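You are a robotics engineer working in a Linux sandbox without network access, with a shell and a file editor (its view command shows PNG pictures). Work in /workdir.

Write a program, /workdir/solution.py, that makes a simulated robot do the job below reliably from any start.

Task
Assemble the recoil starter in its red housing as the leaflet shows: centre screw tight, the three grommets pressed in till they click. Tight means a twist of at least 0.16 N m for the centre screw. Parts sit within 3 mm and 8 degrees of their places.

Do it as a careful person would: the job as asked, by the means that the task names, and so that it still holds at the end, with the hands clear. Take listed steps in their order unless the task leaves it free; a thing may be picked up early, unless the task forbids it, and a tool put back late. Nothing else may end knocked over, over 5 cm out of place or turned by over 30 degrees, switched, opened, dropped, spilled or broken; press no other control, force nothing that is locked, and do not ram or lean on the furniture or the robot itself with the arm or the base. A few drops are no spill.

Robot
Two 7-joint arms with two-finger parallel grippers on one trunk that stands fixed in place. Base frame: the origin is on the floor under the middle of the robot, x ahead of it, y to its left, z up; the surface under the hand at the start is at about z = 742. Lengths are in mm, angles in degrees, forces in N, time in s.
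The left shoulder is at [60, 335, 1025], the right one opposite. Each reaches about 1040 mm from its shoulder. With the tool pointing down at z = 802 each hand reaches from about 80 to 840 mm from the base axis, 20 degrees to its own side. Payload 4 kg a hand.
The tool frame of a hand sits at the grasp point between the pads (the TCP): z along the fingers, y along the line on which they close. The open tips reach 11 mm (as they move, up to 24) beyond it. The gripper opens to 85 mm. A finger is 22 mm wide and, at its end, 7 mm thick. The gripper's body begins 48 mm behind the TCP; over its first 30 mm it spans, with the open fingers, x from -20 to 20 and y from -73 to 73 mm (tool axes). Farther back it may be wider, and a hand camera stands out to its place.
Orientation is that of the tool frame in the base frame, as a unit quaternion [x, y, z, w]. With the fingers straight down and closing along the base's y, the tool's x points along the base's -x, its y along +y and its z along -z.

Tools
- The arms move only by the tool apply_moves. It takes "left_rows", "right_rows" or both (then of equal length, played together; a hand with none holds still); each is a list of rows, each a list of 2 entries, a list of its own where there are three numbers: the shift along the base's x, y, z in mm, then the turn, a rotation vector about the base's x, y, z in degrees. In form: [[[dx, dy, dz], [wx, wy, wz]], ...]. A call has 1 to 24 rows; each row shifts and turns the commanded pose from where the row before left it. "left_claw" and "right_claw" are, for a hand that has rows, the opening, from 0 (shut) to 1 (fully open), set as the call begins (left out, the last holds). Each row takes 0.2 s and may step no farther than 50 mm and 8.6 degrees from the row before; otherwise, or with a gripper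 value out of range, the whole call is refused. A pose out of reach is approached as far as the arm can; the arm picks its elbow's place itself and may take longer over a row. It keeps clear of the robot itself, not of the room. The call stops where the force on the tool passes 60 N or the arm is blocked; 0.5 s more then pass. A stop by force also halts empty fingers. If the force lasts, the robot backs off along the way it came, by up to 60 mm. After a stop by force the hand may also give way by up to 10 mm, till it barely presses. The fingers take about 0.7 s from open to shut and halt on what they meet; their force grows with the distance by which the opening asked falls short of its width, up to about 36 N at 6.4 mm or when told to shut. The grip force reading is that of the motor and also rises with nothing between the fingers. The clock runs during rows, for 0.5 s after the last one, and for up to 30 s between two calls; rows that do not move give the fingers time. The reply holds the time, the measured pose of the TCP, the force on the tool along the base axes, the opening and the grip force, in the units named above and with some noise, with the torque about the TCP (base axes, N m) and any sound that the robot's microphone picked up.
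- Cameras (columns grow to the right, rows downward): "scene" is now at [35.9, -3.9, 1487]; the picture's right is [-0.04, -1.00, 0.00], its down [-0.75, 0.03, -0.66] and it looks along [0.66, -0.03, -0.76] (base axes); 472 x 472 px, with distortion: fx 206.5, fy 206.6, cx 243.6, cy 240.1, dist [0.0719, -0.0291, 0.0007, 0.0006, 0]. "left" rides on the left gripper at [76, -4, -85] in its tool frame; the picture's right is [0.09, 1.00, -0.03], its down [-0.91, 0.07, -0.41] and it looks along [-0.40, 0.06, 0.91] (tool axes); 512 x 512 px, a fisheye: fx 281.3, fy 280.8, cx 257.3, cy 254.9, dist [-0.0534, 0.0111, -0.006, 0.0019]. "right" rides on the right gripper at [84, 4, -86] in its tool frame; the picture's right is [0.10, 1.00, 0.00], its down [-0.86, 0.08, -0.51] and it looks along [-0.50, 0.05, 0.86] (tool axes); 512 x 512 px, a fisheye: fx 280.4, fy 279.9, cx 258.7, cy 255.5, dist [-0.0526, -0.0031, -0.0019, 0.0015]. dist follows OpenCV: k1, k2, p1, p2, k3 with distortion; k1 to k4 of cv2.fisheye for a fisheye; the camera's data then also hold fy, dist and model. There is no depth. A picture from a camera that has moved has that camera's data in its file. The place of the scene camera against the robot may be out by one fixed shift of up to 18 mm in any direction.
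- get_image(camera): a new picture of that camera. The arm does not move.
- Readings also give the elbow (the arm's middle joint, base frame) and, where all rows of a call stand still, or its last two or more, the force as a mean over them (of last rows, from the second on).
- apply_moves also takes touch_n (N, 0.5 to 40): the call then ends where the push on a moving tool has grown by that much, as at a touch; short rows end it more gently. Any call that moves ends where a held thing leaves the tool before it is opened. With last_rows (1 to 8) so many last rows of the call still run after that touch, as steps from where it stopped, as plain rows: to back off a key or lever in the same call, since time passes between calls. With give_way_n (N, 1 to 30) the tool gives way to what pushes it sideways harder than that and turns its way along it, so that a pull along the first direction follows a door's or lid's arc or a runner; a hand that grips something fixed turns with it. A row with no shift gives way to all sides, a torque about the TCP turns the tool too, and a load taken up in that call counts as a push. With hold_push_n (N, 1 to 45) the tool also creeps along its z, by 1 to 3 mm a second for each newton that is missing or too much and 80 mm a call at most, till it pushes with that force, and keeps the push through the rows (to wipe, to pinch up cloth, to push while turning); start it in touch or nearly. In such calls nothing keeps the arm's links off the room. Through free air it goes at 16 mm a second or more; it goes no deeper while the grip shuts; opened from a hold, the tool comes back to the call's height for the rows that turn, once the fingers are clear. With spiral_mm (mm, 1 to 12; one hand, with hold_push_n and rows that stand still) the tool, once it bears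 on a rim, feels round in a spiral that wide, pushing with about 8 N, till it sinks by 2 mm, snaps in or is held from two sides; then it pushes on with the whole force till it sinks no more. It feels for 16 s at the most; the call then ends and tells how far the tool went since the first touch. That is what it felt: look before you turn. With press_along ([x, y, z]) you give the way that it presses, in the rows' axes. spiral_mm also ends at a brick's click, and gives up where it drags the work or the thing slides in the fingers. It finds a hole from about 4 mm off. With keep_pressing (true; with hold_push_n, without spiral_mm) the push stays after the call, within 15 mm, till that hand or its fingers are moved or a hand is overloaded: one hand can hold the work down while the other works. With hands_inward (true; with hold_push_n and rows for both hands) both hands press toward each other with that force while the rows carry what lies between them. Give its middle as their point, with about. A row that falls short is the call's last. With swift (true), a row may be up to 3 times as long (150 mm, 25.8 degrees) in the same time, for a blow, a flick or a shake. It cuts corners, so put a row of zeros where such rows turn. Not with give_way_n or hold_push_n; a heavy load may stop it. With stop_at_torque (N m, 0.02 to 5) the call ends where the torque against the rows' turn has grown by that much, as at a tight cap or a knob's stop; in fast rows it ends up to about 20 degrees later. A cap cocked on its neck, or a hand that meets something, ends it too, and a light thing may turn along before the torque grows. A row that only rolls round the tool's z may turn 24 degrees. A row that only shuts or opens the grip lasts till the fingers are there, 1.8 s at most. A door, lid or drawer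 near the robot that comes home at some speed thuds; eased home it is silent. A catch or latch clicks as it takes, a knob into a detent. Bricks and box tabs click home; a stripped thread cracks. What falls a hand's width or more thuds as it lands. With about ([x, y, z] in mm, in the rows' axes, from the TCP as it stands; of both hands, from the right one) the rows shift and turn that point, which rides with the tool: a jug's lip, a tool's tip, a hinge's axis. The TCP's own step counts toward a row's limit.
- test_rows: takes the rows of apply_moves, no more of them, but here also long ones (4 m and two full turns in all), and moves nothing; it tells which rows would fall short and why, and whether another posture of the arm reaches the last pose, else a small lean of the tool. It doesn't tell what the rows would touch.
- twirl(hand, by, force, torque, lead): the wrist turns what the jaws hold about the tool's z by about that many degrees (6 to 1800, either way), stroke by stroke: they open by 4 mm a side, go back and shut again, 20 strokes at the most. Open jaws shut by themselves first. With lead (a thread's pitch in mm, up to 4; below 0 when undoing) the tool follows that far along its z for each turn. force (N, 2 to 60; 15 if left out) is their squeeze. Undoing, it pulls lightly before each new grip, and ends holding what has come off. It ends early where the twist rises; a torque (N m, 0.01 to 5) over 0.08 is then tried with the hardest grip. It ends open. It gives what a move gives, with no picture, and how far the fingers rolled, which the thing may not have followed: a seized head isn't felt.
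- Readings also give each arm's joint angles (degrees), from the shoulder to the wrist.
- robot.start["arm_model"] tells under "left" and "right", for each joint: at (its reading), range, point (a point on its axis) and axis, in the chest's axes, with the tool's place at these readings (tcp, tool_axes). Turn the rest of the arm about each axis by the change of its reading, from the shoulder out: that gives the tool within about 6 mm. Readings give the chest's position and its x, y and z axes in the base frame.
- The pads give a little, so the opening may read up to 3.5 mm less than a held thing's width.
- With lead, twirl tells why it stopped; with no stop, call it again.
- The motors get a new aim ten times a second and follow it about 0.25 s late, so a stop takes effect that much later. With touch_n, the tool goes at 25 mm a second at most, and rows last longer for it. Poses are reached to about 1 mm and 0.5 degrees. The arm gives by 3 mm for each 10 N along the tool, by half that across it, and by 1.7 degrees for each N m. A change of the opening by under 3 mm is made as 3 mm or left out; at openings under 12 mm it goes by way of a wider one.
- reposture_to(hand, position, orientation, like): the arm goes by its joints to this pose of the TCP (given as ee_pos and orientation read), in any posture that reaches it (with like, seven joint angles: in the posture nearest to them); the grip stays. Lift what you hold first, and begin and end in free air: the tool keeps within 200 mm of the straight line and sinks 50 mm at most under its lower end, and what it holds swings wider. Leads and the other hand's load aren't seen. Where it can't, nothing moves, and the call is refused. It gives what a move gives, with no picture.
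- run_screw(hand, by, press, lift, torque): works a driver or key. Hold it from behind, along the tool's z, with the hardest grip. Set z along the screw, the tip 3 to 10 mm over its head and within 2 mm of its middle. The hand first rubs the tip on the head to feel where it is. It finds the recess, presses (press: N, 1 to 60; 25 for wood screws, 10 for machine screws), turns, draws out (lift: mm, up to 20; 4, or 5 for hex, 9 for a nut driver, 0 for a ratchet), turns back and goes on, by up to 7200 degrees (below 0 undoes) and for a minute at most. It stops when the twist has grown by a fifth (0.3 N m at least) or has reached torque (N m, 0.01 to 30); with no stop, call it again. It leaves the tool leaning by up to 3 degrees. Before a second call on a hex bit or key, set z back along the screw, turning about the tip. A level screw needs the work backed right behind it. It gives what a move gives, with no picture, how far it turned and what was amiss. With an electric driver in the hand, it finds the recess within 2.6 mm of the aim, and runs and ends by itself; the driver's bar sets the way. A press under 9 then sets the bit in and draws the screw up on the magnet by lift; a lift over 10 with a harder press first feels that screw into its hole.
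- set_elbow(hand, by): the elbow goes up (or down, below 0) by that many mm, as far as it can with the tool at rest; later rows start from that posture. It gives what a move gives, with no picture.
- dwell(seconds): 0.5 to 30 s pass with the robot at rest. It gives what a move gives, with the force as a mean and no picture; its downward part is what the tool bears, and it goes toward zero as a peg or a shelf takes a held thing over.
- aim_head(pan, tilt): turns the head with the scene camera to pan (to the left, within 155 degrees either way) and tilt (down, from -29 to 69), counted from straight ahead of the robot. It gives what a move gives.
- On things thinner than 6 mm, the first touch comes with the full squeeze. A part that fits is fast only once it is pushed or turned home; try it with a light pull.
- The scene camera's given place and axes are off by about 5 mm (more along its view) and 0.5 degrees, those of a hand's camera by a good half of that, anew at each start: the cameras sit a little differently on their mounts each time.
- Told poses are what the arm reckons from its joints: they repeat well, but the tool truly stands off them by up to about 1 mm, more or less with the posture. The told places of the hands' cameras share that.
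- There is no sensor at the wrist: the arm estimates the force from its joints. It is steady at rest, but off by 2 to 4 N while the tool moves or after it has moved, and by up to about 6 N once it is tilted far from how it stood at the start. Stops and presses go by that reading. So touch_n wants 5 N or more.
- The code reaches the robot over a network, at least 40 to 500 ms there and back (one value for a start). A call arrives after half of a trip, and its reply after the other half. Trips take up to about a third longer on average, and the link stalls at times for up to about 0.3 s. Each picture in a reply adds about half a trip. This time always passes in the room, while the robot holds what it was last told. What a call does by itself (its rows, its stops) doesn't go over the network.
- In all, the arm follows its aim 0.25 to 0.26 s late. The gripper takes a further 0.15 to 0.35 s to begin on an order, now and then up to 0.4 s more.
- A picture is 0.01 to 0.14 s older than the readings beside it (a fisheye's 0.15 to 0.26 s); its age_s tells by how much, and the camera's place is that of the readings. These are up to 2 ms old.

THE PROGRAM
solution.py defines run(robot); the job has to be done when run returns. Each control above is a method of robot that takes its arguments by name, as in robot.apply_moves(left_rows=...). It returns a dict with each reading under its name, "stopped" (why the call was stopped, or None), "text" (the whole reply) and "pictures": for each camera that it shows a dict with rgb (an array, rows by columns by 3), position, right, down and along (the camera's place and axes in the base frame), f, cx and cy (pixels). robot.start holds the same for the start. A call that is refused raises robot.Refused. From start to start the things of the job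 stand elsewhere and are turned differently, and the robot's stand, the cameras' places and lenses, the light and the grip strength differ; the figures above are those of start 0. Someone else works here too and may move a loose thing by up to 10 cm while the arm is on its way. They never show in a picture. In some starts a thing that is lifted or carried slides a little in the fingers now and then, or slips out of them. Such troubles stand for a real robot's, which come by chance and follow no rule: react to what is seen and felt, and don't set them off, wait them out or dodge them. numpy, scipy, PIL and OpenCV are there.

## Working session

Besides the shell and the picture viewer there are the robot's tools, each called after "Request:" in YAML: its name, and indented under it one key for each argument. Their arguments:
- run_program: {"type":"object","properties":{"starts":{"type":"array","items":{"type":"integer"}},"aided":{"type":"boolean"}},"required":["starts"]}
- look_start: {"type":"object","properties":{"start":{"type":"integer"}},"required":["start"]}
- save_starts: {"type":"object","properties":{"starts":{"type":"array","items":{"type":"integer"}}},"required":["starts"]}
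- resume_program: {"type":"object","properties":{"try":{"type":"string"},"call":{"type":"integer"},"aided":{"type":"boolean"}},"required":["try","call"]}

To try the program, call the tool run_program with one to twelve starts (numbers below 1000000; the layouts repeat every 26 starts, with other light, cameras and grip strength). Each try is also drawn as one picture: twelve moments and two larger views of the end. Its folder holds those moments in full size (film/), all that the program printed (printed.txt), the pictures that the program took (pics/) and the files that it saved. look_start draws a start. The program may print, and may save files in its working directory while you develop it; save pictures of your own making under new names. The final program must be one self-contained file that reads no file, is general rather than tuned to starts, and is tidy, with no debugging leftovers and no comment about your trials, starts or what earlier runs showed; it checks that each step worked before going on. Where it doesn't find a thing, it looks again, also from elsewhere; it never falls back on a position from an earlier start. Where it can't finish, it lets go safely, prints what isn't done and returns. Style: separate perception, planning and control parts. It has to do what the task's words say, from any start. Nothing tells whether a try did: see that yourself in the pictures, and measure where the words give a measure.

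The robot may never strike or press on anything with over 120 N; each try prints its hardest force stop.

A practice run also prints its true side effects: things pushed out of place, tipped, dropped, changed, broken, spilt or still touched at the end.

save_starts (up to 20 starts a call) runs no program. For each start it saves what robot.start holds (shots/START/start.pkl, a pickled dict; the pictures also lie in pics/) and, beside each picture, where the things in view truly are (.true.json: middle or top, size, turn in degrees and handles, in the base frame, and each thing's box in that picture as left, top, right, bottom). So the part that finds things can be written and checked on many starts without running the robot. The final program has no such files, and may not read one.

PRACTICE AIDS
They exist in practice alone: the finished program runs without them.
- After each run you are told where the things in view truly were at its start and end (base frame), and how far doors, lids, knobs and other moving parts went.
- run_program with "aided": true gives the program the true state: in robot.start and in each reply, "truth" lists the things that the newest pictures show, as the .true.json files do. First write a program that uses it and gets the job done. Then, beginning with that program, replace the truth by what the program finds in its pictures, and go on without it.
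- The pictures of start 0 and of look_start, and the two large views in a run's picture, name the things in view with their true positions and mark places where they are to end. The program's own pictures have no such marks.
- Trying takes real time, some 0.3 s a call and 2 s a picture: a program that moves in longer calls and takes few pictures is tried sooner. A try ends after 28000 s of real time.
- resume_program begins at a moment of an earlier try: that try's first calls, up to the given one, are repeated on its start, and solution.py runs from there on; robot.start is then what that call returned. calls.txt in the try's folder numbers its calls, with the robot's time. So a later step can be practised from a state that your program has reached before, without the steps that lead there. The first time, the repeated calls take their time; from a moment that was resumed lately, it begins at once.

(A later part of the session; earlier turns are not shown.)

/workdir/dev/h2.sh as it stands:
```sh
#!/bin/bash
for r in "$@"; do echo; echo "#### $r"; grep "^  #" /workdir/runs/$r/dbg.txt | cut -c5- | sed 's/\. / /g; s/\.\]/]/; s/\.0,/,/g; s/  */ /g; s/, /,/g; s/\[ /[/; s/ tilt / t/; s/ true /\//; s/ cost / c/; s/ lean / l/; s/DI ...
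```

```bash
cd /workdir && cat src/30_planning.py
```

```text
# =============================================================================
# Planning: what an arm reaches, and how the fingers keep clear of things
# =============================================================================

DOWN = np.diag([-1.0, 1.0, -1.0])
LINE_OF_SIGHT = np.array([-0.6, 0.0, 0.8])
MOST_LEAN = 63.0
MOST_COST = 150.0
DRAG_COST = 25.0
DRIVER_SLANT = 38.0
DRIVER_OPENING = 44.0
HEAD_PLAY = 3.4
RIB_TOP = np.array([-29.5, 5.3, 18.0])
BRINKS = [*(((x, -105, 10), -Y) for x in (0, -20, 20, -40, 40)), *(((-55, y, 10), -X) for y in (-30, 40, 65, 90))]


def attitude(yaw, pitch=0.0):
    """A tool's rotation: fingers down, pitched away from the camera's side, and yawed."""
    return turn(Z * yaw) @ turn(-Y * pitch) @ DOWN


def tips(tool):
    return transform(tool, 24 * Z)


def raised(tool, height):
    """The pose, lifted if need be till the fingertips are at this height."""
    return shifted(tool, Z * max(0, height - tips(tool)[2]))


def righted(tool, most_lean):
    """The pose, turned about the fingertips till it leans by no more than this."""
    lean = swing(-Z, tool[:3, 2])
    return turned(tool, lean * (most_lean / max(norm(lean), most_lean) - 1), tips(tool))


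def points_down(tool):
    return -tool[2, 2] > np.cos(np.radians(MOST_LEAN))


def separation(a, b):
    """Distance between two poses, with a degree counted as a millimetre."""
    return np.hypot(norm((a - b)[:3, 3]), norm(turn_vector(a @ inv(b))))


class Reach:
    """How far one arm stretches and how far its wrist rolls."""

    def __init__(self, start, side):
        model = start["arm_model"][side]
        joints = np.array(model["point"])
        self.shoulder = joints[1] + start["chest position"]
        self.span = norm(joints[3] - joints[1]) + norm(joints[5] - joints[3]) - 14
        self.hand_length = norm(model["tcp"] - joints[5])
        self.sense = 1 if side == "left" else -1

    def spare(self, tool):
        """How much farther the wrist could go from the shoulder."""
        return self.span - norm(transform(tool, -Z * self.hand_length) - self.shoulder)

    def split(self, tool):
        """The tool's lean, and its yaw counted without passing the wrist's stop."""
        lean = swing(-Z, tool[:3, 2])
        yaw = azimuth(turn(-lean) @ -tool[:3, 0])
        middle = azimuth(tool[:3, 3] - self.shoulder) + self.sense * 145
        return lean, middle + wrap(yaw - middle)

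    def roll(self, tool):
        """How far the wrist is rolled from where the camera faces the shoulder."""
        return self.sense * (self.split(tool)[1] - azimuth(tool[:3, 3] - self.shoulder))

    def leaned(self, tool, pivot=None):
        """The pose itself, or leaned toward the shoulder by as little as brings it within reach."""
        pivot = tips(tool) if pivot is None else pivot
        axis = unit(np.cross(pivot - self.shoulder, Z))
        for _ in range(200):
            if self.spare(tool) >= 0:
                break
            tool = turned(tool, 0.25 * axis, pivot)
        return tool

    def effort(self, tool):
        """How awkward a pose is for the arm."""
        roll = self.roll(tool)
        if not -10 < roll < 305:
            return np.inf
        camera_ahead, spare = max(0, tool[0, 0]), self.spare(tool)
        return ((max(0, -spare, spare - 400) / 9) ** 2 + (angle_between(-Z, tool[:3, 2]) / 14) ** 2
                + ((roll - 40) / 170) ** 2 + camera_ahead * max(0, tool[0, 3] - 620) / 30)

    def path(self, a, b, step):
        (lean_a, yaw_a), (lean_b, yaw_b) = self.split(a), self.split(b)
        shift = (b - a)[:3, 3]
        count = int(max(norm(shift) / step, (abs(yaw_b - yaw_a) + norm(lean_b - lean_a)) / 8.4)) + 1
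        return [pose(a[:3, 3] + t * shift, turn(lean_a + t * (lean_b - lean_a)) @ attitude(yaw_a + t * (yaw_b - yaw_a)))
                for t in np.arange(1, count + 1) / count]


@dataclass(frozen=True, eq=False)
class Pinch:
    """A way to hold a part.

    The pads touch on either side of the centre, and their tips reach depth mm beyond it.  They may
    let go from slack mm above the part's seat.  With a push, the tips press down while they shut.
    A roll of 90 degrees is for a part that lies on its side, one of 180 for one that lies upside down.
    """
    centre: np.ndarray
    width: float
    depth: float
    yaw: float = 0.0
    cost: float = 0.0
    slack: float = 0.0
    roll: float = 0.0
    offsets: tuple = (0, 4, -4, 7, -7)
    pitches: tuple = tuple(sorted(np.arange(-150, 151, 7.5), key=abs))
    plays: tuple = (9, 5)
    push: float = 0.0

    def grips(self, part):
        """Yields the tool's pose in the part's frame, the play of the open jaws, and a cost."""
        for pitch, offset, play in product(self.pitches, self.offsets, self.plays):
            rotation = turn(Y * self.roll) @ attitude(self.yaw, pitch)
            if abs(angle_between(-Z, rotation[:, 2]) - part.tilt) < MOST_LEAN:
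                grip = (pose(self.centre * part.scale, rotation)
                        @ pose((offset, 0, self.depth * part.scale - tip_reach(self.width * part.scale))))
                yield grip, play, self.cost + ((offset - self.offsets[0]) / 6) ** 2 + (self.plays[0] - play) / 2


WIDE_OFFSETS = (0, 4, -4, 7, -7, 9, -9)
PINCHES = {
    CASSETTE: [Pinch(8 * Z, 58, 2.7, yaw, abs(yaw - 90) / 40) for yaw in (90, 70, 110, 45, 135, 270)],
    SHIM: [*(Pinch(0.8 * Z, 30, depth, cost=cost, slack=12, offsets=WIDE_OFFSETS)
             for depth, cost in ((3.8, 0), (2.8, 2), (1.8, 12))),
           *(Pinch(11.8 * Y + 0.8 * Z, 6.45, -1, cost=5, offsets=(-12 * side,), pitches=(45 * side,), plays=(7,),
                   push=17) for side in (1, -1))],
    PULLEY: [Pinch(15 * Z, 56, 3, yaw) for yaw in (0, 30, 60, 85, 140, 180, 240)],
    PAWL: [Pinch(10 * Y + 3.75 * Z, 7, 2.2, 90, slack=3.5, offsets=(-7, -8.5)),
           Pinch(10 * Y + 3.75 * Z, 7, 2.2, 270, cost=10, slack=3.5, offsets=(7, 8.5)),
           *(Pinch(3.75 * Z, 10.6, 2, yaw, roll=180, offsets=(offset,)) for yaw, offset in ((90, -5), (270, 5))),
           *(Pinch(4 * Y + 3.75 * Z, 7.5, 2, yaw, roll=roll) for yaw, roll in product((90, 270), (90, -90)))],
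    SPRING: [Pinch(4 * Z, 21.4, 2, slack=1), Pinch(4 * Z, 8, 0, 90, roll=90)],
    PLATE: [Pinch(4.5 * Z, 54, 2.5)],
    SCREW: [*(Pinch(11.6 * Z, 17, depth, cost=cost, slack=1.5) for depth, cost in ((5.5, 0), (3.5, 6))),
            Pinch(12.9 * Z, 10, 0, cost=12, slack=1, offsets=(0,), pitches=(0,), plays=(HEAD_PLAY,), push=9),
            Pinch(4.5 * Z, 5.8, 3, cost=4, roll=180)],
    GROMMET: [Pinch(12 * Z, 13, 2.5, slack=2), Pinch(12 * Z, 13, 1, cost=3, slack=2),
              Pinch(8 * Z, 16, 3, 90, roll=90)],
}


@dataclass(frozen=True, eq=False)
class Grasp:
    """A planned hold: the tool's poses for picking and for placing, and the jaws' widths.

    A detour only brings the part into a better pose; its shove is a level move that drags or topples it.
    """
    cost: float
    pick: np.ndarray = None
    place: np.ndarray = None
    width: float = 0.0
    opening: float = 0.0
    slack: float = 0.0
    push: float = 0.0
    detour: bool = False
    shove: np.ndarray = None


def hand_points(width, opening):
    """Points of the hand, in the tool frame, that are the first to meet something."""
    centres, halves = np.concatenate([hand_boxes(width), hand_boxes(opening), WRIST_BOXES], 1)
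    corners = (centres + halves * CORNERS[:, None]).reshape(-1, 3)
    corners = np.concatenate([corners, *(corners[corners[:, 2] > 5] - back * Z for back in (2, 4, 6))])
    return np.concatenate([corners, corners * (1, -1, 1)])


class Surroundings:
    """The things round a part that the hand has to keep clear of as it comes down, and the poses that have failed."""

    def __init__(self, part, others, floor, failed=()):
        self.part, self.floor, self.failed = part, floor, failed
        self.others = [other for other in others if clearance([other], part.middle) < 120]
        cloud = np.concatenate([np.zeros((0, 3)), *(other.cloud for other in self.others)])
        near = cloud[norm(cloud - part.middle, axis=1) < 55]
        above = near[near[:, 2] > part.middle[2] + 2][::2]
        self.cloud = np.concatenate([cloud[::5], near, above - 6 * Z, above - 12 * Z])
        self.frames = [part.spun(spin).frame for spin in ((0,) if part.shape.period else range(0, 360, 10))]

    def gaps(self, tool, grip, width, opening):
        """Yields the gaps that are left round the hand while its jaws move between the two widths."""
        corners = transform(tool, hand_points(width, opening))
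        yield corners[:, 2].min() - self.floor
        own = transform(inv(grip), self.part.shape.edges[:, 0] * self.part.scale)
        points = np.concatenate([transform(inv(tool), self.cloud), own[abs(own[:, 1]) > width / 2 + 0.3]])
        points[:, 1] = abs(points[:, 1])
        centres, halves = np.concatenate([hand_boxes(width), hand_boxes(opening), WRIST_BOXES], 1)
        beyond = abs(points[:, None] - centres) - halves
        yield (norm(np.maximum(beyond, 0), axis=2) + np.minimum(beyond.max(2), 0)).min(initial=np.inf)
        yield from (other.shape.distance(other.local(corners)).min() for other in self.others)

    def risk(self, tool, grip, width, opening, limit):
        """What the narrowest gap round the hand costs, worked out only as far as the limit."""
        cost = 0
        for gap in self.gaps(tool, grip, width, opening):
            cost = max(cost, 12 * np.exp(-gap / 0.7) - 150 * min(gap, 0))
            if cost >= limit:
                break
        return cost + 12 * sum(norm((tool - other) * (60, 60, 60, 1)) < 25 for other in self.failed)

    def tools(self, pinch, grip):
        """The tool poses that have the part in this grip, each with a cost of its own."""
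        return [(frame @ grip, 0) for frame in self.frames]

    def best_tool(self, reach, pinch, grip, play, limit):
        """The cheapest tool pose that has the part in this grip, with its cost."""
        width, best = pinch.width * self.part.scale, None
        options = [(reach.effort(tool) + cost, tool) for tool, cost in self.tools(pinch, grip) if points_down(tool)]
        for effort, tool in sorted(options, key=lambda option: option[0]):
            if effort >= limit:
                break
            cost = effort + self.risk(tool, grip, width, width + play, limit - effort)
            if cost < limit:
                limit, best = cost, tool
        return (np.inf if best is None else limit), best


class Seat(Surroundings):
    """The surroundings of a part where it is to be fitted.  A hand that leans far sees them badly."""

    def tools(self, pinch, grip):
        cost = 2.5 * max(0, angle_between(-Z, grip[:3, 2]) - 25)
        return [(shifted(frame @ grip, pinch.slack * Z), cost) for frame in self.frames]


class FreeSpot(Surroundings):
    """Room on the bench where a part can be set down: upright, on its side with its head to the left, or anyhow."""

    def __init__(self, part, others, scene):
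        def merit(spot):
            return (min(clearance(others, spot + 5 * Z), part.shape.radius + 50)
                    - 0.1 * norm(spot - part.middle) - 0.3 * max(0, spot[0] - 540))

        spots = [scene.housing.position + radius * bearing(angle)
                 for radius, angle in product((110, 140, 170), range(75, 286, 15))]
        spot = max((spot for spot in spots if scene.tray.local(spot)[1] > -130), key=merit)
        super().__init__(part.moved(spot - part.middle), others, scene.floor)

    def tools(self, pinch, grip):
        part, width = self.part, pinch.width * self.part.scale
        held, hand = part.at(inv(grip)), hand_points(width, width + pinch.plays[0])
        stands = part.shape is GROMMET and part.tilt <= 120
        leans = {SCREW: (63,), GROMMET: (0,)}.get(part.shape, (0, 25))
        if part.tilt > 120:
            leans = (70, 78) if part.shape is SCREW else (82, 105)
        turns = [(turn(side * lean * bearing(pinch.yaw + 90)) @ grip[:3, :3], (lean - leans[0]) / 2)
                 for lean in leans for side in {np.sign(lean), -np.sign(lean)}]
        for rotation, cost in (*turns, (DOWN, 70)):
            if points_down(rotation):
                under_part, under_hand = -(held.cloud @ rotation[2]).min(), -(hand @ rotation[2]).min()
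                height = max(under_part + 0.5, under_hand + 2.5)
                fall = (height - under_part) * (4 if stands else 0.6)
                for yaw in range(0, 360, 30):
                    axes = turn(Z * yaw) @ rotation
                    origin = (part.middle - axes @ held.middle) * (1, 1, 0) + (self.floor + height) * Z
                    heading = (axes @ held.axis)[:2] * (part.shape in (SCREW, GROMMET))
                    yield pose(origin, axes), cost + fall + 15 * (norm(heading) - heading @ bearing(105)[:2])


class Brink(Surroundings):
    """A free edge of the tray, with a fallen pawl so laid on it that toppling over turns it toward upright."""

    def __init__(self, part, others, scene):
        def merit(brink):
            way = brink[0] + np.outer((-14, 0, 25), brink[1]) + 6 * Z
            room = clearance([other for other in others if other is not scene.tray], way).min()
            return min(room, 25) - 0.05 * brink[0][0]

        def laid(across):
            rotation = turn(Z * (azimuth(-self.outward) - azimuth(across))) @ part.frame[:3, :3]
            body = resting(part.shape, part.scale, spot[2] + 0.3, rotation)
            return body.moved((spot - body.point((0, 6, 3.75))) * (1, 1, 0))

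        spot, self.outward = max(((scene.tray.point(point), scene.tray.frame[:3, :3] @ outward)
                                  for point, outward in BRINKS), key=merit)
        flank = part.frame[:3, 0]
        options = [laid(across) for across in ([part.axis] if part.tilt < 135 else [flank, -flank])]
        super().__init__(options[0], others, scene.floor)
        self.frames = [option.frame for option in options]


def plan_grasp(reach, source, target):
    """The cheapest grasp that takes the part from one of the surroundings to the other."""
    part, best = source.part, Grasp(MOST_COST)
    for pinch in PINCHES[part.shape]:
        width = pinch.width * part.scale
        for grip, play, cost in pinch.grips(part):
            tools = []
            for surroundings in (source, target):
                if cost < best.cost:
                    extra, tool = surroundings.best_tool(reach, pinch, grip, play, best.cost - cost)
                    cost += extra
                    tools.append(tool)
            if cost < best.cost:
                best = Grasp(cost, *tools, width, width + play, pinch.slack, pinch.push)
    return Grasp(np.inf) if best.pick is None else best


def plan_drag(reach, source, scene):
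    """The move of shut fingertips on a hemmed-in part's top that slides it to where there is more room."""
    part, cloud, best = source.part, source.part.cloud, Grasp(np.inf)
    centre = cloud.mean(0)
    halo = centre + np.concatenate([radius * bearing(np.arange(0, 360, 15)) for radius in (8, 14, 20, 26)])
    feet = cloud * (1, 1, 0) + (cloud[:, 2].min() - 3) * Z

    def buried(points):
        return np.mean(clearance(source.others, points) < 0) if source.others else 0

    def crowding(shove):
        way = np.concatenate([cloud + share * shove + 2 * Z for share in (0.3, 0.6, 1)])
        overhang = max(0, buried(feet) - buried(feet + 1.2 * shove))
        return buried(halo + shove) + 10 * (buried(way) + overhang) + norm(shove) / 1500

    shove = min((length * bearing(scene.tray.yaw + angle)
                 for length, angle in product((12, 20, 30), range(0, 360, 15))), key=crowding)
    if crowding(shove) < buried(halo) - 0.01:
        top = np.append(centre[:2], cloud[:, 2].max() + 1.5)
        for yaw, offset in product(range(0, 360, 15), (0, 2.5, 5)):
            tool = reach.leaned(pose(top + offset * unit(shove) + 24 * Z, attitude(scene.tray.yaw + yaw)))
            cost = DRAG_COST + offset + reach.effort(tool) + max(
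                source.risk(shifted(tool, share * shove), inv(part.frame) @ tool, 0, 0, best.cost) for share in (0, 1))
            if cost < min(best.cost, MOST_COST):
                best = Grasp(cost, tool, shifted(tool, shove), shove=shove)
    return best


def plan_detour(reach, source, scene):
    """The cheapest way to bring a part into a pose in which it is easier to take."""
    part, others = source.part, scene.obstacles(source.part)
    if part.shape is SHIM:
        grasp = plan_grasp(reach, source, Surroundings(part.at(pose(scene.tray.point(RIB_TOP))), others, scene.floor))
    elif part.shape is PAWL and part.tilt > 45:
        brink = Brink(part, others, scene)
        grasp = replace(plan_grasp(reach, source, brink), shove=17 * brink.outward)
    else:
        grasp = plan_grasp(reach, source, FreeSpot(part, others, scene))
    if grasp.cost > DRAG_COST and part.shape.radius < 20:
        grasp = min(grasp, plan_drag(reach, source, scene), key=lambda option: option.cost)
    return grasp


def plan_fitting(reach, scene, part, step, detour_cost):
    """The grasp that takes the part to its seat or, where that is too awkward, a detour.

    A detour is worth less for the screw, which cannot be set down upright.
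    """
    detour_cost += 20 * (part.shape is SCREW)
    others = scene.obstacles(part)
    source = Surroundings(part, others, scene.floor, scene.failed_picks)
    direct = plan_grasp(reach, source, Seat(scene.seat(step), others, scene.floor))
    if direct.cost < detour_cost:
        return direct
    detour = plan_detour(reach, source, scene)
    return min(direct, replace(detour, cost=detour.cost + detour_cost, detour=True), key=lambda grasp: grasp.cost)


def way_out(part, others):
    """The level shift that takes a part out from under the things that overhang it."""
    shift = np.zeros(3)
    for other in others:
        overhead = other.cloud[other.cloud[:, 2] > part.middle[2]]
        shadow = overhead * (1, 1, 0) + part.middle[2] * Z
        while norm(shift) < 7 and clearance([part.moved(shift)], shadow).min(initial=np.inf) < 1.2:
            shift += unit((part.middle - other.middle) * (1, 1, 0))
    return shift


def second_viewpoint(reach, near):
    """A reachable pose from which the camera sees the spot under the near pose from another side."""
    ahead = unit(-near[:3, 0] * (1, 1, 0))
    side = np.cross(Z, ahead)
    options = [shifted(near, a * ahead + b * side) for a, b in ((70, 0), (50, 40), (50, -40), (0, 60), (0, -60))]
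    sight = near[:3, :3] @ LINE_OF_SIGHT
    return max(options, key=lambda tool: (min(0, reach.spare(tool)), min(45, norm(np.cross((tool - near)[:3, 3], sight)))))


def placing_pose(reach, load, seat, planned, lead):
    """The tool pose, near the planned one, that has the held part in line with its seat."""
    spins = np.arange(0, 360, load.shape.period or 1)
    tool = min((seat.spun(spin).frame @ inv(load.frame) for spin in spins), key=lambda t: separation(t, planned))
    return shifted(reach.leaned(shifted(tool, lead * Z), seat.position + lead * Z), -lead * Z)


def driver_grip(reach, driver, slant, most_roll):
    """The tool pose that takes a lying screwdriver by its handle, at a slant to its axis, or None.

    The camera is on the tip's side, unless the slant is negative.  The hand is rolled toward the
    shoulder, away from what stands behind, by as little as brings it within reach.
    """
    along = unit(driver.axis * (1, 1, 0))
    handle = driver.point(160 * Z)
    upright = pose(handle, turn(swing(along, driver.axis)) @ attitude(azimuth(slant * along), abs(slant) - 90))
    sense = np.sign(np.cross(along, Z) @ (reach.shoulder - handle))
    corners = CORNERS * (8, DRIVER_OPENING / 2 + 6, 0) + Z * tip_reach(DRIVER_OPENING)
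    for roll in range(8, most_roll + 1, 2):
        tool = turned(upright, driver.axis * sense * roll, handle)
        depth = transform(tool, corners)[:, 2].min() - (handle[2] - 13 * driver.scale)
        tool = tool @ pose(Z * depth / -tool[2, 2])
        if reach.spare(tool) > 0 and reach.effort(tool) < np.inf:
            return tool
    return None


def lies_near(driver, other, distance, angle):
    return norm(driver.middle - other.middle) < distance and angle_between(driver.axis, other.axis) < angle


def handy_place(reach, driver, others):
    """The nearest pose on the bench, no farther back, in which the screwdriver can be taken for work."""
    def rear(body):
        return body.cloud[:, 0].max()

    moves = product(range(0, 121, 8), (0, -40, 40), range(-180, 180, 5))
    for pull, aside, spin in sorted(moves, key=lambda m: max(np.hypot(m[0], m[1]) / 50, abs(m[2]) / 30)):
        moved = driver.at(turned(driver.frame, spin * Z, driver.middle)).moved((-pull, aside, 0))
        gaps = clearance(others, moved.point(np.outer(np.arange(0, 201, 10), Z)))
        if (rear(moved) <= max(rear(driver), 740) and gaps.min() > 4 and gaps[13:].min() > 36
                and driver_grip(reach, moved, DRIVER_SLANT, 12) is not None):
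            return moved
    return None


def driving_pose(load, point, yaw):
    """The tool pose that stands the held screwdriver upright with its tip at the point."""
    rotation = attitude(yaw, DRIVER_SLANT)
    rotation = turn(swing(rotation @ load.axis, Z)) @ rotation
    return pose(point - rotation @ load.position, rotation)


def driving_sweep(reach, load, point):
    """The first and the last yaw of a clockwise stroke with the screwdriver."""
    last = azimuth(point - reach.shoulder) - 22
    return max(yaw for yaw in last + np.arange(0, 131, 5) if reach.spare(driving_pose(load, point, yaw)) > 3), last


def pressing_poses(presser, holder, housing, grommet):
    """Tool poses, well apart, for shut fingers on a grommet and for the other hand's on the housing's rim."""
    def options(reach, points, leans):
        for point, lean, roll in product(points, leans, (0, 45, 90)):
            yaw = azimuth(point - reach.shoulder) + reach.sense * roll
            tool = reach.leaned(pose(point, turn(-X * reach.sense * lean) @ attitude(yaw)) @ pose(-24 * Z))
            yield tool, transform(tool, HAND_BALLS[:, :3]), reach.effort(tool)

    def cost(pair):
        (_, a, effort_a), (_, b, effort_b) = pair
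        gap = (norm(a[:, None] - b, axis=2) - HAND_BALLS[:, 3:] - HAND_BALLS[:, 3]).min()
        return 3 * effort_a + effort_b + 40 * np.exp(-gap / 15)

    ear = azimuth(housing.local(grommet.position))
    rim = housing.point(53.5 * bearing(ear + np.array([92, 150, 180, 210, 268])) + 28 * Z)
    best = min(product(options(presser, [grommet.point(16 * Z)], (0, 5)), options(holder, rim, (0, 10, 20))), key=cost)
    return best[0][0], best[1][0]


@dataclass(frozen=True, eq=False)
class Step:
    """A step of the leaflet: the part goes to a place on its base, and begins to engage lead mm above it."""
    shape: Shape
    base: Shape
    place: np.ndarray
    lead: float
    yaw: float = 0.0


# The screw is first stood in the post; it is home when the top of its flange is at this height.
FLANGE_HOME = 46.5
STACK = [Step(CASSETTE, HOUSING, 4 * Z, 40),
         Step(SHIM, HOUSING, 15 * Z, 29),
         Step(PULLEY, HOUSING, 16.6 * Z, 27.4),
         Step(PAWL, PULLEY, 19 * Z + PIN * X, 7),
         Step(PAWL, PULLEY, 19 * Z - PIN * X, 7, yaw=180),
         Step(SPRING, HOUSING, 35.6 * Z, 8.4),
         Step(PLATE, HOUSING, 44 * Z, 2),
         Step(SCREW, HOUSING, 41.2 * Z, 4.8)]
MOUNTS = [Step(GROMMET, HOUSING, ear + 21.2 * Z, 6.8) for ear in EARS]
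```

```bash
cd /workdir && cat src/40_control.py; grep -n "DRIVER\|HANDLE\|WORK_AREA\|hand_boxes\|WRIST_BOXES\|def tip_reach" src/10_geometry.py src/20_vision.py; cat dev/rec2.py
```

```text
# =============================================================================
# Control: the moves of one arm
# =============================================================================

FULL_OPENING = 85.0
TOUCH = 6.0


class Trouble(Exception):
    """Something did not go as planned."""


class Dropped(Trouble):
    """The held part has left the fingers."""


class Lost(Trouble):
    """A thing was not found anywhere."""


class Arm:
    """One arm with its hand and camera.

    aim is the commanded pose, tool the measured one, and load the held part in the tool frame.
    """

    def __init__(self, robot, side):
        self.robot, self.side = robot, side
        self.reach = Reach(robot.start, side)
        self.sounds = []
        self.read(robot.start)
        self.aim = self.tool
        self.load = None
        self.idle_force = 0.0
        self.mounts = []
        self.correction = np.eye(4)

    @property
    def held(self):
        return self.load.carried(self.tool)

    @property
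    def probe(self):
        """The hand's working point in the tool frame, with z pointing back up: the fingertips or the driver's tip."""
        return self.load.frame if self.load and self.load.shape is DRIVER else pose(24 * Z, DOWN)

    @property
    def point(self):
        return (self.tool @ self.probe)[:3, 3]

    @property
    def push(self):
        return self.force[2] - self.idle_force

    @property
    def wrist_play(self):
        """How far the wrist's rolling joints are from their stops."""
        ranges = np.array(self.robot.start["arm_model"][self.side]["range"])
        return (ranges[:, 1] - abs(self.joints))[4::2].min()

    def read(self, reply):
        self.reply = reply
        self.tool = pose(reply[self.side + "_ee_pos"],
                         Rotation.from_quat(reply[self.side + "_orientation"]).as_matrix())
        self.width = reply[self.side + "_width"]
        self.joints = np.array(reply[self.side + "_joint angles"])
        self.force = np.array(reply[self.side + "_contact_force"])
        self.sounds += [line for line in reply["text"].splitlines() if line.startswith("heard")]

    def heard(self, *words):
        return any(word in sound for sound in self.sounds for word in words)

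    def play(self, frames, opening=None, **options):
        """Runs through these commanded poses, one a row.  Tells whether the move was stopped."""
        if opening is not None:
            options[self.side + "_claw"] = float(np.clip(opening / FULL_OPENING, 0, 1))
        while frames:
            chunk = [self.aim, *frames[:24]]
            rows = [[(b - a)[:3, 3].tolist(), turn_vector(b @ inv(a)).tolist()] for a, b in zip(chunk, chunk[1:])]
            try:
                self.read(self.robot.apply_moves(**{self.side + "_rows": rows}, **options))
            except self.robot.Refused as refusal:
                raise Trouble(f"a move was refused ({refusal})") from refusal
            self.aim, frames = chunk[-1], frames[24:]
            reason = self.reply["stopped"]
            if reason:
                self.aim = self.tool
                if "left the tool" not in reason:
                    return True
                if self.load:
                    raise Dropped(f"the {self.load.shape.name} slipped out of the fingers")
                row = min(range(1, len(chunk)), key=lambda k: separation(chunk[k], self.tool))
                frames = self.reach.path(self.aim, chunk[row], 20) + chunk[row + 1:] + frames
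        return False

    def move(self, *targets, step=40.0, rest=0, opening=None, **options):
        frames = [self.aim]
        for target in targets:
            frames += self.reach.path(frames[-1], target, step)
        return self.play(frames[1:] + frames[-1:] * rest, opening, **options)

    def wait(self, rows=3, opening=None):
        self.play([self.aim] * rows, opening)

    def travel(self, target, height, opening=None):
        """Goes to the target, with the fingertips at least this high on the way."""
        way = [self.reach.leaned(frame) for frame in (raised(self.aim, height), raised(target, height), target)]
        if self.move(*way, step=20 if self.load else 40, rest=2, opening=opening):
            raise Trouble(f"the {self.side} arm was stopped on its way")

    def take_posture(self, joints):
        """Brings the arm, with its tool where it is, into a posture like this one."""
        if abs(self.joints - joints).max() > 50:
            try:
                self.read(self.robot.reposture_to(
                    hand=self.side, position=self.aim[:3, 3].tolist(), like=list(joints),
                    orientation=Rotation.from_matrix(self.aim[:3, :3]).as_quat().tolist()))
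            except self.robot.Refused as refusal:
                print(f"The {self.side} arm stays in its posture ({refusal}).")
            self.aim = self.tool

    def settle(self, target, tolerance):
        """Comes down on the target again and again, allowing for the joints' friction, till it is met."""
        aim = target
        for slack in (1, 1, 1.2, 1.5, 2):
            self.move(shifted(aim, 6 * Z), step=15)
            self.move(aim, step=2, rest=2)
            miss = self.point - (target @ self.probe)[:3, 3]
            if norm(miss) > 8:
                raise Trouble(f"the {self.side} arm does not get to its place")
            if norm(miss[:2]) < slack * tolerance:
                break
            aim = shifted(aim, -0.85 * miss)
        return miss

    def lower(self, height, step=2.0):
        """Lowers the tool till it is at this height.  Tells whether it touched something before."""
        self.idle_force = self.force[2]
        for _ in range(3):
            left = self.tool[2, 3] - height
            if abs(left) < 0.3:
                break
            if self.move(shifted(self.aim, -left * Z), step=step, rest=1, touch_n=TOUCH) or self.push > TOUCH:
                return True
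        return False

    def bear(self, push, spot, spin=0.0):
        """Takes one step toward pressing on the spot with this force, turning clockwise about the working point."""
        shift = 0.5 * (spot - self.point)
        shift[2] = np.clip((self.push - push) / 2.8, -3, 3)
        spun = self.aim @ self.probe @ pose(rotation=turn(-spin * Z)) @ inv(self.probe)
        self.move(shifted(spun, shift), step=6 if spin else 1.5, rest=1)

    def press(self, push):
        """Presses down with this force where the hand touches.  Gives that spot."""
        spot = self.point
        for _ in range(8):
            if self.push > push - 2.5 or self.point[2] < spot[2] - 6:
                break
            self.bear(push, spot)
        return spot

    def lift_off(self, distance):
        """Takes the push off and rises by the distance."""
        height = self.tool[2, 3] + distance
        self.rise(distance + max(self.push, 0) / 2, step=4, rest=1)
        if self.tool[2, 3] < height - 2:
            self.rise(height - self.tool[2, 3], rest=1)
        self.aim = self.tool

    def rise(self, distance, step=8.0, rest=0):
        self.move(self.reach.leaned(shifted(self.aim, distance * Z)), step=step, rest=rest)

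    def release(self, opening):
        """Opens the fingers to this width, and wider if they still squeeze something."""
        self.load = None
        self.wait(5, max(opening, self.width + 3.2))
        if self.reply[self.side + "_grip_force"] > 4:
            self.wait(5, self.width + 5)

    def look(self):
        picture = self.robot.get_image(camera=self.side)["pictures"][self.side]
        axes = np.array([picture["right"], picture["down"], picture["along"]], float).T
        told = pose(picture["position"], Rotation.from_matrix(axes).as_matrix())
        self.mounts.append(inv(self.tool) @ told)
        mount = np.median(self.mounts, 0)
        mount = pose(mount[:3, 3], Rotation.from_matrix(mount[:3, :3]).as_matrix())
        tool = told @ inv(mount)
        view = View(picture, tool @ self.correction @ mount, tool, self.width)
        view.held = [self.load.carried(tool)] if self.load else []
        return view

    def calibrate(self, views):
        """Corrects the camera's told place by where these views show the finger pads."""
        change = inv(pad_error(views))
        self.correction = change @ self.correction
        for view in views:
            view.camera = view.tool @ change @ inv(view.tool) @ view.camera


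src/10_geometry.py:319:HANDLE = Shape("screwdriver", *RUBBER.solids, *TRIM.solids, pieces=(RUBBER, TRIM))
src/10_geometry.py:320:DRIVER = Shape("screwdriver", *HANDLE.solids, Spindle((0, 1), (3, 2.4), (12, 2.9), (100, 2.9)), pieces=(RUBBER, TRIM))
src/10_geometry.py:326:WORK_AREA = box((-600, 185), (-210, 178), (-20, 100))
src/10_geometry.py:329:WRIST_BOXES = ([(80, 0, -100), (0, 0, -110), (0, 0, -200)], [(24, 24, 24), (40, 40, 32), (50, 50, 60)])
src/10_geometry.py:334:def tip_reach(width):
src/10_geometry.py:339:def hand_boxes(width):
src/10_geometry.py:351:    centres, halves = hand_boxes(width)

class Rec(Job):
    """driver drop-and-recover harness"""
    def tr(s):
        t=next((x[0] for x in ([t for t in r.get('truth',[]) if 'driver' in t['name']] for n,_,r in s.robot.log[::-1][:8]) if x),None)
        return t and (*np.round(t['centre']).astype(int).tolist(),t['yaw'],t['tilt'])
    def find_driver(s):
        d=super().find_driver(); print('  #',len(s.robot.log),'driver',d.middle.round(),round(azimuth(-d.axis)),round(d.tilt),round(float(d.support),2),'true',s.tr(),'ty',round(s.scene.tray.local(d.point(160*Z))[1])); return d
    def drop(s,k):
        arm,sc,rng=s.arm,s.scene,s.rng
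        head=sc.housing.point(75*Z); first,_=driving_sweep(arm.reach,arm.load,head)
        way=arm.reach.path(raised(arm.aim,s.clear_height),driving_pose(arm.load,head,first-70),10)
        arm.rise(70,rest=1) if k!=1 else arm.travel(way[int(len(way)*0.3)],s.clear_height); print('  # drop',k)
        s.last_seen=arm.held.middle; arm.load=None; arm.wait(8,60); arm.rise(40)
    def go(s,robot):
        s.robot=robot; s.rng=np.random.default_rng(1); s.survey()
        for k in range(3):
            ok=s.attempt('fetch',s.fetch_driver); print('  # ->',ok)
            if not ok: return
            s.drop(k)
        print('  # back',s.attempt('back',s.return_driver))
_p=print
def print(*a):
    if str(a[0]).startswith('Trying to'): a=('  # !',a[0].split(': ')[1][4:54])
    _p(*a)
def run(robot): Rec(robot).go(robot)
```

```bash
cd /workdir && sed -n 305,376p src/10_geometry.py; ./dev/h2.sh 040_start28 040_start26 2>&1 | cut -c1-170 | head -70
```

```text
               *(solid for s in (1, -1) for solid in (
                   Tube(0, 2.45, 19, 26, at=(s * PIN, 0), bevel=1.0),
                   box((s * 12.7, s * 14.8), (s * 8, s * 14), (19, 23)),
                   box((s * 24.3, s * 26.4), (s * 6.5, s * 10.9), (19, 23)))), period=180)
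PAWL = Shape("pawl", Tube(2.95, 5.3, 0, 7.5, bevel=0.4),
             Prism([(-3.5, 3), (3.5, 3), (3.5, 18.1), (-3.5, 14.3)], 0, 7.5, bevel=0.3), period=360)
SPRING = Shape("friction spring", Tube(9.2, 10.7, 0, 8, bevel=0.4))
PLATE = Shape("friction plate", Tube(25.4, 27, 0, 9, bevel=0.3), Tube(5.6, 25.4, 0, 2))
SCREW = Shape("centre screw", Tube(0, 2.9, 0, 11.2, bevel=0.6), Tube(0, 8.5, 11.2, 12.1),
              Tube(2.9, 5, 12.1, 16, bevel=1.0))
GROMMET = Shape("grommet", Tube(2.1, 3.75, 0, 8, bevel=0.6), Tube(2.1, 6.5, 8, 16, bevel=0.8))
RUBBER = Shape("rubber", Spindle((125, 12.6), (133, 14), (143, 15.6), (153, 16.1), (185, 16.1)))
TRIM = Shape("trim", Spindle((100, 8), (101.5, 11), (105, 13), (111, 13.2), (118, 12.4), (125, 12.2)),
             Spindle((185, 16.5), (191, 16.3), (196, 13.5), (200, 7)))
HANDLE = Shape("screwdriver", *RUBBER.solids, *TRIM.solids, pieces=(RUBBER, TRIM))
DRIVER = Shape("screwdriver", *HANDLE.solids, Spindle((0, 1), (3, 2.4), (12, 2.9), (100, 2.9)), pieces=(RUBBER, TRIM))
TRAY = Shape("tray", box((-59, 59), (-109, 109), (0, 10)), box((-53, 53), (-80.5, -58.5), (10, 19)),
             box((24, 46), (69, 91), (10, 26)), box((-49, -10), (2.4, 8.2), (10, 18)), period=360)
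ROPE_EYE = Shape("rope eye", box((55, 63), (-7, 7), (12, 28)))

# In the tray's frame: the bench from its front edge to the foot of the leaflet.
WORK_AREA = box((-600, 185), (-210, 178), (-20, 100))

CORNERS = np.array(list(product((1, -1), repeat=3)))
WRIST_BOXES = ([(80, 0, -100), (0, 0, -110), (0, 0, -200)], [(24, 24, 24), (40, 40, 32), (50, 50, 60)])
HAND_BALLS = np.array([(0, 0, 5, 20), (0, 0, -35, 42), (0, 0, -80, 48), (0, 0, -130, 48), (0, 0, -190, 52),
                       (0, 0, -250, 56), (0, 0, -310, 64), (80, 0, -100, 36)], float)


def tip_reach(width):
    """How far the fingertips reach beyond the TCP at this opening."""
    return np.sqrt(57.15 ** 2 - (width / 2 - 5.9) ** 2) - 32.9


def hand_boxes(width):
    """Centres and half sizes, in the tool frame, of boxes that hold the hand's +y half."""
    inner, tip = width / 2, tip_reach(width)
    spans = np.array([[(-11, 11), (inner, inner + 7.5), (tip - 37.5, tip)],
                      [(-8, 8), (inner + 6, inner + 13.5), (tip - 40, tip - 9)],
                      [(-20, 20), (inner + 1, inner + 33), (tip - 70, tip - 37)],
                      [(-24, 24), (-1, 64), (-80, -46)]])
    return spans.mean(2), (spans[..., 1] - spans[..., 0]) / 2


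@lru_cache(maxsize=None)
def hand_shape(width):
    centres, halves = hand_boxes(width)
    return Shape("hand", *(box(*zip(centre * (1, side, 1) - half, centre * (1, side, 1) + half))
                           for centre, half in zip(centres, halves + 0.5) for side in (1, -1)))


class Pads:
    """The edges of the finger pads that a hand's own camera sees, in the tool frame."""
    height, pieces = 0.0, ()

    def __init__(self, width):
        inner, tip = width / 2, tip_reach(width)
        lines = [((-11, inner, tip - 32), (-11, inner, tip - 5), 14),
                 ((-7, inner, tip), (7, inner, tip), 10),
                 ((11, inner + 1, tip - 3.3), (11, inner + 6, tip - 3.3), 6),
                 ((11, inner + 1.5, tip - 35), (11, inner + 1.5, tip - 5), 14),
                 ((11, inner + 6.5, tip - 35), (11, inner + 6.5, tip - 5), 14),
                 ((11, inner + 2.5, tip - 37.5), (11, inner + 5.5, tip - 37.5), 6)]
        points = np.concatenate([np.linspace(a, b, n) for a, b, n in lines])
        tangents = np.concatenate([np.tile(unit(np.subtract(b, a)), (n, 1)) for a, b, n in lines])
        self.points = np.concatenate([points, points * (1, -1, 1)])
        self.tangents = np.concatenate([tangents, tangents])

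    def outline(self, eye):
        return self.points, self.tangents



#### 040_start28
29 [771 -12 749] -94 86 0.59/(770,-13,753,-95,0) ty 176;-> True
drop 0;! drv was not found.;! drv was not found.;! drv was not found.;-> False;
#### 040_start26
29 [775 29 755] -114 87 0.67/(777,30,758,-113,0) ty 150;53 [766 26 754] -99 86 0.64/(765,27,758,-99,0) ty 126;-> True
drop 0;77 [806 1 755] -114 87 0.65/(804,2,750,-114,173) ty 183;102 [798 1 754] -94 86 0.65/(796,3,750,-95,173) ty 155;-> True
drop 1;126 [751 -26 758] -123 89 0.69/(748,-24,760,-124,22) ty 140;151 [779 29 754] -99 86 0.71/(777,30,758,-100,22) ty 138;-> True
drop 2;173 [717 22 754] -63 86 0.6/(716,22,758,-63,15) ty 42;! met something over the drv.;191 [717 22 755] -63 86 0.64/(716,22,758,-63,15) ty 42;! met something over the
```

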